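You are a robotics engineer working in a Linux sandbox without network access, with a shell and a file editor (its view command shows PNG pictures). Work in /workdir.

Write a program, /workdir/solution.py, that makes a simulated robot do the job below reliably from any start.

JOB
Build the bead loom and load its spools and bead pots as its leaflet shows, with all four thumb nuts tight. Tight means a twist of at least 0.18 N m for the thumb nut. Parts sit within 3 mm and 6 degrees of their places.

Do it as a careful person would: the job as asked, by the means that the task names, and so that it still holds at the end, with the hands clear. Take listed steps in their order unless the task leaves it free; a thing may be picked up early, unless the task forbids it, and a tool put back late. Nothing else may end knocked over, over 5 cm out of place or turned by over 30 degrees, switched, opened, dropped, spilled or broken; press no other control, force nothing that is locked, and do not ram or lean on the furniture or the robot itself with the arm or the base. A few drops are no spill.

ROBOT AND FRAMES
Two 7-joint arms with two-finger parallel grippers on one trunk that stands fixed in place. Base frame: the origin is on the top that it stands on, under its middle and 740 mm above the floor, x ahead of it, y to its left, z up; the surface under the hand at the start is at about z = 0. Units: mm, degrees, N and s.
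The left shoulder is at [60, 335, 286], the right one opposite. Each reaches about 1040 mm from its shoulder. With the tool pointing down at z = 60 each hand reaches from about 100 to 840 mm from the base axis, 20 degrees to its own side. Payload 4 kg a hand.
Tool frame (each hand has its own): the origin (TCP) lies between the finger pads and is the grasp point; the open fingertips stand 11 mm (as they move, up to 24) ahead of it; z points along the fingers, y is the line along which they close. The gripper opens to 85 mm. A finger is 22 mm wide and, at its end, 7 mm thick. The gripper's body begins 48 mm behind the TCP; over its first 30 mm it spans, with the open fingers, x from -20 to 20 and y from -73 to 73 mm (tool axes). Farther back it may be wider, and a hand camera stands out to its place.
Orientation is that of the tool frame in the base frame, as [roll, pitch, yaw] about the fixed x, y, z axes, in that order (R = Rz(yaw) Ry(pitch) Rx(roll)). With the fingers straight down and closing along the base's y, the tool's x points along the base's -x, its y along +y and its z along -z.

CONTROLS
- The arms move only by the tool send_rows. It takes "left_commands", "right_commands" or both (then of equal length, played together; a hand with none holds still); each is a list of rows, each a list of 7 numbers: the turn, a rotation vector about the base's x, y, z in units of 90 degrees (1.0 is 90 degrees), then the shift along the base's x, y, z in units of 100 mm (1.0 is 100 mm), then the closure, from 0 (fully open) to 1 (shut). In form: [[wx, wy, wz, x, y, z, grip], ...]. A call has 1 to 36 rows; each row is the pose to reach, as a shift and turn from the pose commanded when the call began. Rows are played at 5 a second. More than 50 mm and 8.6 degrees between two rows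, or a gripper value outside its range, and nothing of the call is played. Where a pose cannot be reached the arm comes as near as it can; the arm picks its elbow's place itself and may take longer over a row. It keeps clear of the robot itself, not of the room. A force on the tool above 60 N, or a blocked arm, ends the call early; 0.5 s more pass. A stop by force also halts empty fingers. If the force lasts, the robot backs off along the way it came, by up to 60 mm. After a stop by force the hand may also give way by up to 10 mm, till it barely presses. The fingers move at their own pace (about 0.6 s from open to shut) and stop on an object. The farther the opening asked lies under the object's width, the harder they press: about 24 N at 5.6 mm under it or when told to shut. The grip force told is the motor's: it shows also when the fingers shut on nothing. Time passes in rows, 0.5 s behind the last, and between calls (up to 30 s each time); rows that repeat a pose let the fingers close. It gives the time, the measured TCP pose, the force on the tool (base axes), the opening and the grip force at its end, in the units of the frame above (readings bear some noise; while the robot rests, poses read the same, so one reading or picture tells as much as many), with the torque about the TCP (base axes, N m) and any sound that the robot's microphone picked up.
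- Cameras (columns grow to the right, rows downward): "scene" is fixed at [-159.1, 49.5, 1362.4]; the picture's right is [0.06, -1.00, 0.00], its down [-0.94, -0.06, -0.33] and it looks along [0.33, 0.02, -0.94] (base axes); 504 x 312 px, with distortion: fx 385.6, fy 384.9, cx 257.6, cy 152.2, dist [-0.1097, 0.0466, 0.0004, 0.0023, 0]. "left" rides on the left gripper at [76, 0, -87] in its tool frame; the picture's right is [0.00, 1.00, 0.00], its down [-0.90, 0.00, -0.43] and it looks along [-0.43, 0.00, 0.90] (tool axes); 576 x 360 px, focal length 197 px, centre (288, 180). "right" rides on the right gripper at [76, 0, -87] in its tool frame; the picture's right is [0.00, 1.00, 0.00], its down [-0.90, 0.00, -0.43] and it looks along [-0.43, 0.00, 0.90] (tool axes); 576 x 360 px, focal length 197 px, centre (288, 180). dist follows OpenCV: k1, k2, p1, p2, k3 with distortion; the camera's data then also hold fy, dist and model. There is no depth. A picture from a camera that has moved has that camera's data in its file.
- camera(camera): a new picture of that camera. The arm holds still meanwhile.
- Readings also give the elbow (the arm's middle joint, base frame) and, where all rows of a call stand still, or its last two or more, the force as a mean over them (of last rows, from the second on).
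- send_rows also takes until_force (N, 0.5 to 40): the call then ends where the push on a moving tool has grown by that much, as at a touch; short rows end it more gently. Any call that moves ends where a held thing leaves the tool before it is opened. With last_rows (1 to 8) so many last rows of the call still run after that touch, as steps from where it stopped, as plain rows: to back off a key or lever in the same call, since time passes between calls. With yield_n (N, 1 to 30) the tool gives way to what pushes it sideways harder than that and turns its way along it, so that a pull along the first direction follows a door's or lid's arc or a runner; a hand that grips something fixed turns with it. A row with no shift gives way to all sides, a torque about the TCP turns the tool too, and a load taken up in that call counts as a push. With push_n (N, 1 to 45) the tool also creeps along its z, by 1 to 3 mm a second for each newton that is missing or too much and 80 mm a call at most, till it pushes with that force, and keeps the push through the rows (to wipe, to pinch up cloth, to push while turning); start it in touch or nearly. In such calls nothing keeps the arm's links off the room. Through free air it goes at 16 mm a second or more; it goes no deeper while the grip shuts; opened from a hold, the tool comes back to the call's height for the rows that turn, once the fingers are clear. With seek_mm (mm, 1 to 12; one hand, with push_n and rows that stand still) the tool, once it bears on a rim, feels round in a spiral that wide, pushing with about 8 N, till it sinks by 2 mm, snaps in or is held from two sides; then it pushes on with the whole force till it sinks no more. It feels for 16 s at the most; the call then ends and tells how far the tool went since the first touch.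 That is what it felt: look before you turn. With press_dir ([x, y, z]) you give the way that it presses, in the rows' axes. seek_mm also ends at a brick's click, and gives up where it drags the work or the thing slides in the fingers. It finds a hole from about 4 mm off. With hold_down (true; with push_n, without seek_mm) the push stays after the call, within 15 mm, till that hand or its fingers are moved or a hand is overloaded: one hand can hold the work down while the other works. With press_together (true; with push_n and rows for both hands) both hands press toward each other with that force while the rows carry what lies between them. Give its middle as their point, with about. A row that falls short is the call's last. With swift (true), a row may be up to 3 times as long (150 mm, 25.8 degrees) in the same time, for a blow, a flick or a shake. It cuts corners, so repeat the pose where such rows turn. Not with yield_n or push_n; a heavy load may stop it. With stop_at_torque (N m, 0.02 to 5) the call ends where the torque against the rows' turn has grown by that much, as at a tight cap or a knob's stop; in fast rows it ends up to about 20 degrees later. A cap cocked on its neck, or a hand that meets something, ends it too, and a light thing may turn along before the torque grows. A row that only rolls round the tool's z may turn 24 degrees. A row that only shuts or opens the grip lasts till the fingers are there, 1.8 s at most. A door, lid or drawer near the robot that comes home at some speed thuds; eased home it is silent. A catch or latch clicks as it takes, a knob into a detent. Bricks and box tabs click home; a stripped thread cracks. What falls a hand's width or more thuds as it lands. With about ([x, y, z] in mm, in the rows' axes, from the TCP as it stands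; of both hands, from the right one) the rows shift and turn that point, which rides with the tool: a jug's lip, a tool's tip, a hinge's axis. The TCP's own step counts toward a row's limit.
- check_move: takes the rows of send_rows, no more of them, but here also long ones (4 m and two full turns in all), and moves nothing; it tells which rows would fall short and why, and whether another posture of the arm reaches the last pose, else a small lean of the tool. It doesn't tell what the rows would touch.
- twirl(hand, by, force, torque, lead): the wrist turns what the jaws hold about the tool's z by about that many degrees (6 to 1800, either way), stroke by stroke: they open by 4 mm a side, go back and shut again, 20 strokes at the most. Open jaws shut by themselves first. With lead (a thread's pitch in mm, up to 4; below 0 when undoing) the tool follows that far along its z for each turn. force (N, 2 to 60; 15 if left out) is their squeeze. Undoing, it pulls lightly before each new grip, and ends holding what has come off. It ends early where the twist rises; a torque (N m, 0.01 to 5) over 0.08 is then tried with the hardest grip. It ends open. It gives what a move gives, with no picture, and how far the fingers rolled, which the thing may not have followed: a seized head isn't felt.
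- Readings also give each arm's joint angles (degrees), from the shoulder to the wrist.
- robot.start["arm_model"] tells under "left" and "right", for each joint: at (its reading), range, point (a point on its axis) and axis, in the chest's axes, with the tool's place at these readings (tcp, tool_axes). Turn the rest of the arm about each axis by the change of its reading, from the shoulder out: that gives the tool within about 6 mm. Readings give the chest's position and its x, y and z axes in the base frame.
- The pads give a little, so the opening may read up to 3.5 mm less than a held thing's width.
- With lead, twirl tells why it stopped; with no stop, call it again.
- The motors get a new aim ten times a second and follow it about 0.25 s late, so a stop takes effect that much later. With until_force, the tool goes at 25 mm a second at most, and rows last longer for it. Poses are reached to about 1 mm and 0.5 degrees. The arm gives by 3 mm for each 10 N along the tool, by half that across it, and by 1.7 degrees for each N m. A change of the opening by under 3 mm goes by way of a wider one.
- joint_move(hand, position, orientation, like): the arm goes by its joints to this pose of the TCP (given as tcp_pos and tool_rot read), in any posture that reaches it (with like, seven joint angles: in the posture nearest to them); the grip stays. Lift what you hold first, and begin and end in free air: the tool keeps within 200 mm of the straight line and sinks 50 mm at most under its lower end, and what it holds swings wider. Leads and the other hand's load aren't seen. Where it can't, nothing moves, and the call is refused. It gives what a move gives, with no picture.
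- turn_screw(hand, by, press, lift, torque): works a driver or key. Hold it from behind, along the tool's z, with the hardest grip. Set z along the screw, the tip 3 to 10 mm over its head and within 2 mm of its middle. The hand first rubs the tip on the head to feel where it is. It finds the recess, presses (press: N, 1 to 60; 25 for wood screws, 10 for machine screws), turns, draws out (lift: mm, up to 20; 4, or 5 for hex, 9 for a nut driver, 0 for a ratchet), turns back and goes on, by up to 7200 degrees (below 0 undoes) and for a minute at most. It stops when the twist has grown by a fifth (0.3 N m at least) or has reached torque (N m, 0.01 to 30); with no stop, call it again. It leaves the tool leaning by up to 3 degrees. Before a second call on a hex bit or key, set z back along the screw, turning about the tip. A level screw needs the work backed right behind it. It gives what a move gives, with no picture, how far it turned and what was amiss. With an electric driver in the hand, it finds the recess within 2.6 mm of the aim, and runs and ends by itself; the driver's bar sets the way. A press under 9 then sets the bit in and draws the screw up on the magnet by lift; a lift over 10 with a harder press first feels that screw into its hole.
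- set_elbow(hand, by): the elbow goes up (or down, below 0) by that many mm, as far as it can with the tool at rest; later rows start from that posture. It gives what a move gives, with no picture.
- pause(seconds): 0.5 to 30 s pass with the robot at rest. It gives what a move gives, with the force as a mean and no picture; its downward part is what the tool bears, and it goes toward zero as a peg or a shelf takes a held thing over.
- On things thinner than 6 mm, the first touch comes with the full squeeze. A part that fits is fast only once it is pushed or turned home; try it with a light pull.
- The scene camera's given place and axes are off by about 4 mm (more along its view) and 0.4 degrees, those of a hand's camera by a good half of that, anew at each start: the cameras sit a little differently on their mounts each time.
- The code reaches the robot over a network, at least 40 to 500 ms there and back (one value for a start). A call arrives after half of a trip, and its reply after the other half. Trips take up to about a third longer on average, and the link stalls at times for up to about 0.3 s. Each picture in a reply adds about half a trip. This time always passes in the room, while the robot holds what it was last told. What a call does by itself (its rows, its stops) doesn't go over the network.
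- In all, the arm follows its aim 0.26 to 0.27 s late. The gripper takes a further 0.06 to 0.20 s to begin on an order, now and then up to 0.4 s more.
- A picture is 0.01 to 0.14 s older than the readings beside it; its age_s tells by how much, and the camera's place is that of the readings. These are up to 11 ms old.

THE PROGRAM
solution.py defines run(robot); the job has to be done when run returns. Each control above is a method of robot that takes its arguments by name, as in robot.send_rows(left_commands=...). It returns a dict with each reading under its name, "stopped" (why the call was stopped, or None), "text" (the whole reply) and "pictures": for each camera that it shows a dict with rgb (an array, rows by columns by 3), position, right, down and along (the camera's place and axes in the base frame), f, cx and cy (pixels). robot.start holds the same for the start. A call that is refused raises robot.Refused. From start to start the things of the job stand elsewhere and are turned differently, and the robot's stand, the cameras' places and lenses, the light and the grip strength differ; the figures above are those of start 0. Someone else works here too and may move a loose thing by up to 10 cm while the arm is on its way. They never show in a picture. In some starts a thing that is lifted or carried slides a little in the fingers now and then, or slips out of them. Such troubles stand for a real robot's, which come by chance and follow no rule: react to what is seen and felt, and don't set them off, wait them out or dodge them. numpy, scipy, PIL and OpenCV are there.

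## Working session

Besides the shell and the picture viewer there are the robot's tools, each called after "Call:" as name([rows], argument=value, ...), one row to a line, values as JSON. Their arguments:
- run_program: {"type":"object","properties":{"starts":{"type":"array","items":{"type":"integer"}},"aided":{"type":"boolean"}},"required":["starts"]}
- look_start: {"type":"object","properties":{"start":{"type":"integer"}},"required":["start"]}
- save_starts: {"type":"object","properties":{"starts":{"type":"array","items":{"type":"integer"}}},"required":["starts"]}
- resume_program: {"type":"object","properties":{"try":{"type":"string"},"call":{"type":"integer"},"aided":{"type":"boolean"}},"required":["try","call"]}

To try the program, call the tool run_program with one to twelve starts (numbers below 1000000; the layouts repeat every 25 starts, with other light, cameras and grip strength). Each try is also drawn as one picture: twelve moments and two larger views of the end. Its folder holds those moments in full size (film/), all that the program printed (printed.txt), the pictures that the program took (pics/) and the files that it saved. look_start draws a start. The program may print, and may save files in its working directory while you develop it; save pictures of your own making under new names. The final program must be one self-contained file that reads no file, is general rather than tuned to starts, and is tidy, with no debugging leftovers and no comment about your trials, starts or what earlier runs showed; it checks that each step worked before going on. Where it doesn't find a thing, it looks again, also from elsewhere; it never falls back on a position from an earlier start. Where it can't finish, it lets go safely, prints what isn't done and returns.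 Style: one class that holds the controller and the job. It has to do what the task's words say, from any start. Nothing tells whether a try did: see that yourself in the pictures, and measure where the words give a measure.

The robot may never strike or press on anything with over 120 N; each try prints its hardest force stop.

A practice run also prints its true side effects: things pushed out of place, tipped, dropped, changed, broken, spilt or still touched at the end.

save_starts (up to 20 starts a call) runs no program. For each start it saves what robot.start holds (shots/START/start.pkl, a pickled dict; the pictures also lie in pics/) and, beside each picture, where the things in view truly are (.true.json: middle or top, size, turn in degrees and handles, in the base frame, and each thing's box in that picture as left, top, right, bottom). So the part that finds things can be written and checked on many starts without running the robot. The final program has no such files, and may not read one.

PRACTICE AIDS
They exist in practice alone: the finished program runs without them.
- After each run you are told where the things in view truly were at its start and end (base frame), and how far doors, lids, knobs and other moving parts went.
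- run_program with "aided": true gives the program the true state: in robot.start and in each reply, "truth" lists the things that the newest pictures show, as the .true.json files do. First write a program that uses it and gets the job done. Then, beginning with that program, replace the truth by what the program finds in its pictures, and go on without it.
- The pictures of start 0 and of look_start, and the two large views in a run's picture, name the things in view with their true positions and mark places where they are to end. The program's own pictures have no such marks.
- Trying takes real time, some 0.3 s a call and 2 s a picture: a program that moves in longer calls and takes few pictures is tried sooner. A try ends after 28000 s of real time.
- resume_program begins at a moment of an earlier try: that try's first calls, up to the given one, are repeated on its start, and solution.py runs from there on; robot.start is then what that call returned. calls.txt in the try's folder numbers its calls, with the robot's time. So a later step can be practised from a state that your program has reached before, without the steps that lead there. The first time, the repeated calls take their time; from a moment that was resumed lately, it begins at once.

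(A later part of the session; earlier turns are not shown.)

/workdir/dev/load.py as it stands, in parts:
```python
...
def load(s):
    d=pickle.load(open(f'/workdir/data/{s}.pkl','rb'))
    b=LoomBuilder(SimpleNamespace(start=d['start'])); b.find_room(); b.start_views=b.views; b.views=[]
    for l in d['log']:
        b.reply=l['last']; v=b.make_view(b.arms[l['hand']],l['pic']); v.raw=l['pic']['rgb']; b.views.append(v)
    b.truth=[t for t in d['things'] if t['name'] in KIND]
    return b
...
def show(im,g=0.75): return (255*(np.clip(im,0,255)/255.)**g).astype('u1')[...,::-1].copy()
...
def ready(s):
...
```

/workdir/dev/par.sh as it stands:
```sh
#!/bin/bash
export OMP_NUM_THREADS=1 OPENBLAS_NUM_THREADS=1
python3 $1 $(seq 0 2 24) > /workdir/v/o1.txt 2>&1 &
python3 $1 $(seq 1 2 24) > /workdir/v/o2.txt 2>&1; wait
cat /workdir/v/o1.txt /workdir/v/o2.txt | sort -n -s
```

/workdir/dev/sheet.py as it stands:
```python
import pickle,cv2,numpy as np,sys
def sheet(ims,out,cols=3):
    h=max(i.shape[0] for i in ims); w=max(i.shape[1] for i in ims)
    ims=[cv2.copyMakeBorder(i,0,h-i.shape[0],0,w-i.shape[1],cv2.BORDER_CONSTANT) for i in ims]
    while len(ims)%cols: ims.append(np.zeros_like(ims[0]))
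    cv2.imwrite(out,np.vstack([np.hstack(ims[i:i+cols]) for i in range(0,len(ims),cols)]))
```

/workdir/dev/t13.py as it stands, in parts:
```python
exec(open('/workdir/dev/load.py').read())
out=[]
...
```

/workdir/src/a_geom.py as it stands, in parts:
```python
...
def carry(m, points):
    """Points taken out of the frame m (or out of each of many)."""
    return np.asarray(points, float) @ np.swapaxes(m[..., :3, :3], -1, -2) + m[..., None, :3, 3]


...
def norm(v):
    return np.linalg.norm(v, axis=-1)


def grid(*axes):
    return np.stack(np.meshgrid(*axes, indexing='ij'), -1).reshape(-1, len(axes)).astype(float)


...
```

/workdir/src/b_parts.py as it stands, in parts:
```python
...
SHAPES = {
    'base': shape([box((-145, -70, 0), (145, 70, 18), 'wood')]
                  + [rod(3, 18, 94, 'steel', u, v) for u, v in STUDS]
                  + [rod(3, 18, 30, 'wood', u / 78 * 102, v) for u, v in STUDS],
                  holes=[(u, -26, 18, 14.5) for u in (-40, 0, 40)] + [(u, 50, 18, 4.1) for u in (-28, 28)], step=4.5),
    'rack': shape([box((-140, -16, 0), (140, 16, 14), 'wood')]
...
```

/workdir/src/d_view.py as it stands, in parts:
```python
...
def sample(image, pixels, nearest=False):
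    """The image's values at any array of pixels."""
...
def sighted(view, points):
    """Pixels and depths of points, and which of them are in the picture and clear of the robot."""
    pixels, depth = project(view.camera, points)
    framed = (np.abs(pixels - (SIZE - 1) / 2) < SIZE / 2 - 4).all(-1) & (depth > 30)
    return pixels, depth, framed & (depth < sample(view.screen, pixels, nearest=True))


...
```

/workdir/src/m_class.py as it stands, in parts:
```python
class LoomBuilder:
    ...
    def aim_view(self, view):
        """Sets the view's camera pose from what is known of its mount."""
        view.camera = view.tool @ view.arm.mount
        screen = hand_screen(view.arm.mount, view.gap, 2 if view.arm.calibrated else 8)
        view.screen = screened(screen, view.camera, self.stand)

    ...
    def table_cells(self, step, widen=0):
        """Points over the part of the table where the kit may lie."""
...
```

View /workdir/v/a.png

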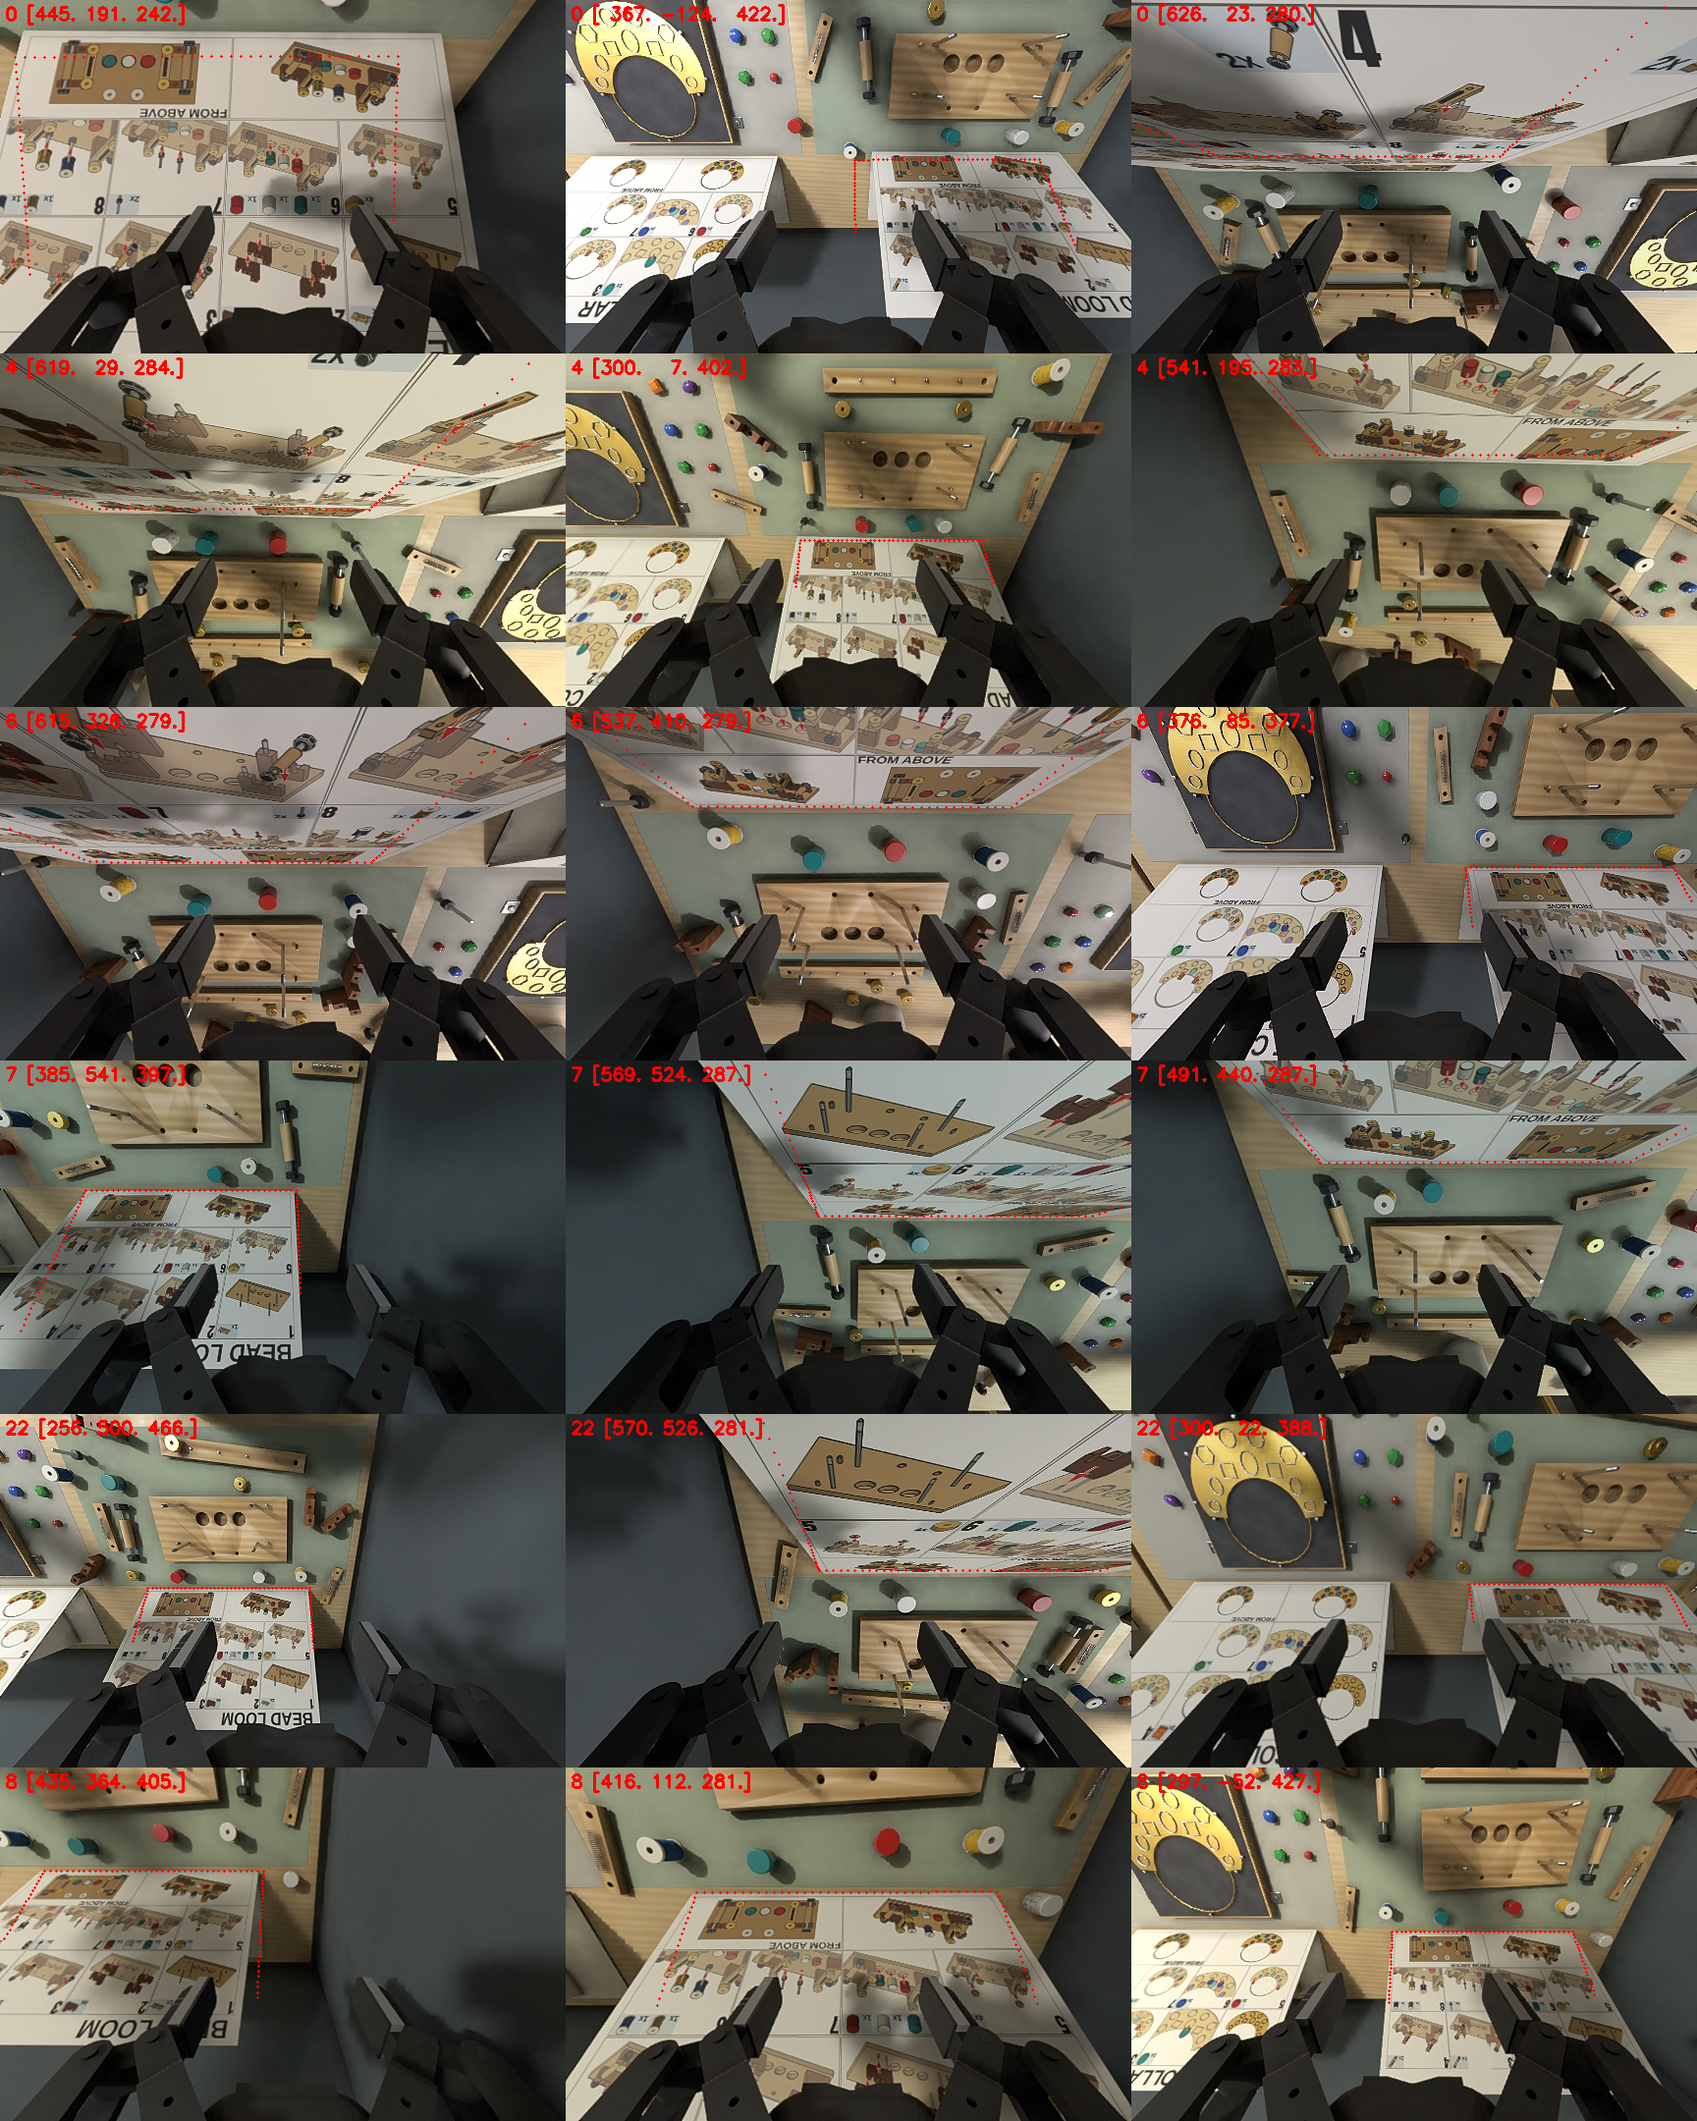

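```bash
cd /workdir; cat > dev/t14.py <<'E'
exec(open('/workdir/dev/load.py').read())
from scipy.optimize import minimize
out=[]
def rect(b,x0,tilt,ys,vs,yaw=0):
    u=np.array([np.cos(np.radians(tilt)),0,np.sin(np.radians(tilt))])
    yy,vv=np.meshgrid(ys,vs)
    P=np.array([b.corner[0]+x0,b.corner[1],0])+vv[...,None]*u+yy[...,None]*Y
    R=[]
    for v in b.V:
        px,d,c=sighted(v,P); R.append((sample(v.g,px),c,d,px))
    return R
def score(b,x0,tilt):
    R=rect(b,x0,tilt,np.arange(-130,-470,-3.),np.arange(20,280,3.)); s=0;n=0
    H=[(g-ndimage.uniform_filter(g,9),c) for g,c,_,_ in R]
    for i in range(len(H)):
        for j in range(i):
            c=H[i][1]&H[j][1]
            if c.sum()>600: a,bb=H[i][0][c],H[j][0][c]; s+=c.sum()*(a@bb)/norm(a)/norm(bb); n+=c.sum()
    return s/(n+3000)
for s in map(int,sys.argv[1:]):
    b=ready(s); b.V=b.views+b.start_views
    for v in b.V: b.aim_view(v); v.g=np.log(cv2.GaussianBlur(v.rgb,(0,0),1.2).mean(2)+10)
    R=rect(b,10,58,np.arange(-130,-470,-3.),np.arange(20,280,3.)); b.V=[v for v,r in zip(b.V,R) if r[1].mean()>0.15]
    best=max((score(b,x0,t),x0,t) for x0 in range(-30,41,7) for t in range(45,75,3))
    r=minimize(lambda p:-score(b,*p),best[1:],method='Nelder-Mead',options=dict(initial_simplex=np.array(best[1:])+np.array([[0,0],[3,0],[0,1.5]]),xatol=0.2,fatol=1e-3))
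    print(s,b.corner,len(b.V),r.x,round(-r.fun,2))
    ys,vs=np.arange(0,-620,-1.6),np.arange(380,-30,-1.6)
    b.V=b.views+b.start_views; R=rect(b,*r.x,ys,vs); acc=0;w=1e-9
    for v,(g,c,d,px) in zip(b.V,R): k=c*1e6/np.maximum(d,150)**2; acc=acc+k[...,None]*sample(v.rgb,px); w=w+k
    im=show(acc/w[...,None],0.9); cv2.putText(im,str(s),(5,20),0,0.7,(0,0,255),2)
    for y in (-88,-518): im[::4,int(-y/1.6)]=(0,0,255)
    for v in (0,300): im[int((380-v)/1.6),::4]=(0,0,255)
    cv2.imwrite(f'/workdir/v/lf{s}.png',im)
E
bash dev/par.sh dev/t14.py; python3 -c "
import sys; sys.path.insert(0,'dev')
from sheet import *
sheet([cv2.imread(f'v/lf{s}.png') for s in range(25)],'v/a.png',5)"
```

```text
0 [516. 408.] 8 [-16.8   60.03] 0.47
1 [512. 508.] 6 [ 0.36 59.19] 0.44
2 [510. 808.] 6 [ 4.86 60.48] 0.37
3 [510. 460.] 8 [-7.13 59.48] 0.59
4 [510. 412.] 6 [-0.45 60.24] 0.45
5 [508. 612.] 7 [ 6.17 60.05] 0.43
6 [508. 710.] 6 [ 6.13 60.08] 0.41
7 [458. 658.] 9 [ 5.37 59.76] 0.41
8 [458. 414.] 7 [ 5.36 59.64] 0.57
9 [510. 710.] 6 [ 3.08 58.81] 0.41
10 [456. 412.] 8 [ 7.73 59.84] 0.46
11 [510. 610.] 8 [ 4.95 60.64] 0.45
12 [506. 514.] 7 [ 8.3  60.15] 0.39
13 [506. 710.] 9 [ 8.44 60.15] 0.41
14 [508. 410.] 7 [ 4.52 58.68] 0.58
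15 [458. 556.] 7 [ 5.57 59.77] 0.49
16 [512. 710.] 9 [ 2.03 59.39] 0.49
17 [458. 508.] 8 [ 6.17 60.09] 0.5
18 [510. 812.] 6 [ 0.33 59.67] 0.45
19 [510. 706.] 8 [ 4.04 59.87] 0.39
20 [508. 710.] 8 [ 5.58 59.88] 0.42
21 [510. 410.] 8 [ 3.34 58.92] 0.54
22 [460. 660.] 10 [ 4.06 59.84] 0.41
23 [508. 412.] 6 [ 7.25 60.24] 0.51
24 [508. 410.] 6 [ 5.51 59.19] 0.6
```

View /workdir/v/a.png

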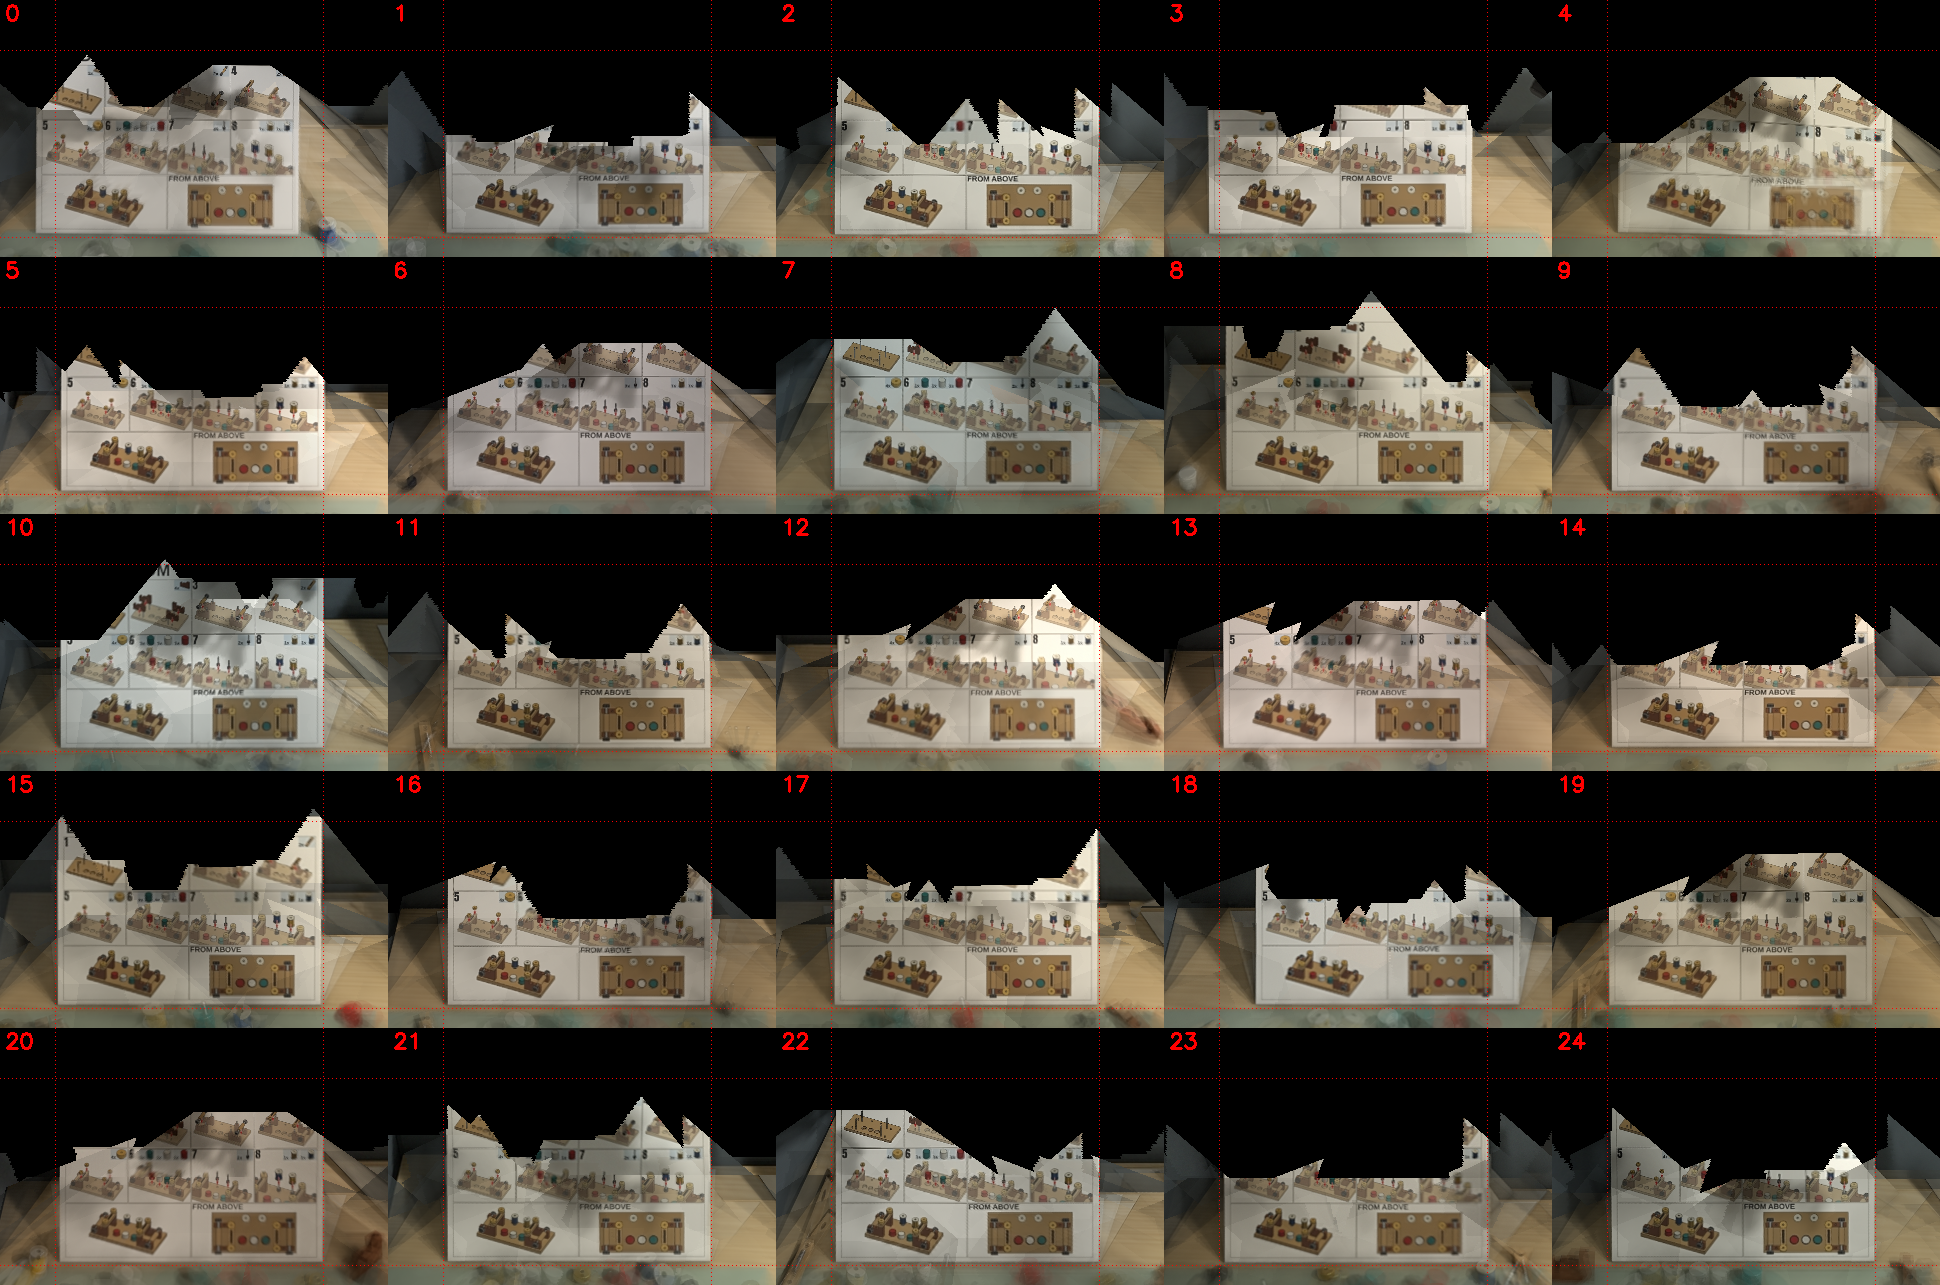

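```bash
cd /workdir; ls runs | head -30; grep -l -i twirl runs/*/calls.txt; for d in $(grep -l -i twirl runs/*/calls.txt | xargs -n1 dirname); do echo == $d; ls $d; grep -i -n twirl $d/calls.txt | cut -c1-250; grep -i -E "roll|twist" $d/printed.txt | cut -c1-420 | tail -8; done
```

```text
003_start1
004_start0
005_start1
006_start1
007_start1
008_start1
009_start1
010_start1
011_start1
012_start1
013_start1
014_start1
015_start0
015_start1
016_start25
016_start26
016_start27
016_start28
016_start29
016_start30
016_start31
016_start32
016_start33
016_start34
016_start35
016_start36
017_start37
017_start38
017_start39
017_start40
runs/008_start1/calls.txt
runs/009_start1/calls.txt
== runs/008_start1
calls.txt
film
film.png
log.pkl
pics
printed.txt
solution.py
99:99 216.3 s twirl
101:101 219.0 s twirl
103:103 221.7 s twirl
105:105 224.4 s twirl
twirl 216.3 [303.9, 126.3, 118.5] [-179.9, 0.0, -90.0] F [-0.4, 0.3, -0.6] [0.03, -0.01, -0.01] gap 0.1 16.9 q3 1.6 -150.8 ['stops so far: 1, the hardest at 60 N', 'fingers rolled: 0.0', 'strokes: 0', 'stopped: the jaws are shut, and hold nothing']
dict_keys(['stopped', 'text', 'clock', 'left_tcp_pos', 'left_tool_rot', 'left_wrist_force', 'left_mean force', 'left_wrist_torque', 'left_finger_gap', 'left_grasp_force', 'left_joint angles', 'left_elbow', 'right_tcp_pos', 'right_tool_rot', 'right_wrist_force', 'right_mean force', 'right_wrist_torque', 'right_finger_gap', 'right_grasp_force', 'right_joint angles', 'right_elbow', 'chest position', 'chest axes', 'stops
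twirl 219.0 [303.9, 126.3, 118.5] [-179.9, 0.0, -90.0] F [-0.1, 0.1, 0.2] [0.0, -0.03, 0.01] gap 0.1 17.8 q3 1.6 -150.8 ['stops so far: 1, the hardest at 60 N', 'fingers rolled: 0.0', 'strokes: 0', 'stopped: the jaws are shut, and hold nothing']
twirl 221.7 [304.0, 126.3, 118.5] [-179.9, 0.0, -90.0] F [-0.7, -0.1, -0.3] [-0.01, 0.01, -0.02] gap 0.1 17.6 q3 1.6 -150.8 ['stops so far: 1, the hardest at 60 N', 'fingers rolled: 0.0', 'strokes: 0', 'stopped: the jaws are shut, and hold nothing']
twirl 224.4 [303.9, 126.3, 118.5] [-179.9, 0.0, -90.0] F [0.4, 0.1, 0.4] [0.02, -0.02, -0.01] gap 0.1 17.0 q3 1.6 -150.8 ['stops so far: 1, the hardest at 60 N', 'fingers rolled: 0.0', 'strokes: 0', 'stopped: the jaws are shut, and hold nothing']
== runs/009_start1
calls.txt
film
film.png
log.pkl
pics
printed.txt
solution.py
99:99 274.4 s twirl
101:101 333.9 s twirl
103:103 400.4 s twirl
105:105 416.0 s twirl
twirl 274.4 [303.2, 125.9, 115.9] [179.5, 0.4, -90.4] F [-0.2, -0.3, -0.6] [0.02, -0.01, 0.01] gap 39.8 0.1 q3 26.1 -134.8 ['fingers rolled: 720.0', 'strokes: 5']
dict_keys(['stopped', 'text', 'clock', 'left_tcp_pos', 'left_tool_rot', 'left_wrist_force', 'left_mean force', 'left_wrist_torque', 'left_finger_gap', 'left_grasp_force', 'left_joint angles', 'left_elbow', 'right_tcp_pos', 'right_tool_rot', 'right_wrist_force', 'right_mean force', 'right_wrist_torque', 'right_finger_gap', 'right_grasp_force', 'right_joint angles', 'right_elbow', 'chest position', 'chest axes', 'finge
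twirl 333.9 [303.3, 124.9, 115.7] [179.2, 0.6, -90.5] F [-1.1, 0.3, 0.0] [0.01, 0.01, -0.02] gap 38.3 0.0 q3 26.3 -134.4 ['fingers rolled: 720.0', 'strokes: 5']
twirl 400.4 [301.8, 125.6, 113.3] [-179.8, 1.2, -56.0] F [-0.1, -0.4, 0.9] [-0.03, 0.03, 0.01] gap 37.0 0.1 q3 17.3 -105.4 ['fingers rolled: 680.0', 'strokes: 6', 'stopped: the twist at the wrist rose to the torque asked for']
twirl 416.0 [301.7, 125.5, 113.1] [-179.5, 1.2, -56.2] F [0.2, 0.6, -0.6] [0.02, 0.01, 0.02] gap 38.5 0.0 q3 17.1 -105.7 ['fingers rolled: 55.0', 'strokes: 2', 'stopped: the twist at the wrist rose to the torque asked for']
```

```bash
cd /workdir; cat > dev/t15.py <<'E'
exec(open('/workdir/dev/load.py').read())
out=[]
for s in map(int,sys.argv[1:]):
    b=ready(s); cells=b.table_cells(30); low,high=cells.min(0)-30,cells.max(0)+30
    xs,ys=np.arange(high[0],low[0],-1.25),np.arange(high[1],low[1],-1.25)
    P=grid(xs,ys,[4]).reshape(len(xs),len(ys),3); acc=0;w=1e-9
    for v in b.views:
        px,d,c=sighted(v,P); k=c*(200/np.maximum(norm(P-v.camera[:3,3]),200))**3; acc=acc+k[...,None]*sample(v.rgb,px); w=w+k
    im=show(acc/w[...,None],0.9); cv2.putText(im,str(s),(5,20),0,0.7,(0,0,255),2)
    known=KDTree(np.vstack([carry(t.pose,SHAPES[t.kind].cloud)[:,:2] for t in b.things]))
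    for p,d in zip(b.odd,known.query(b.odd)[0]): im[min(int((high[0]-p[0])/1.25),len(xs)-1),min(int((high[1]-p[1])/1.25),len(ys)-1)]=(0,0,255) if d>5 else (255,255,0)
    out.append(im)
sheet(out,'/workdir/v/a.png',3)
E
python3 dev/t15.py 0 1 7 10 17 22
```

```text
(no output)
```

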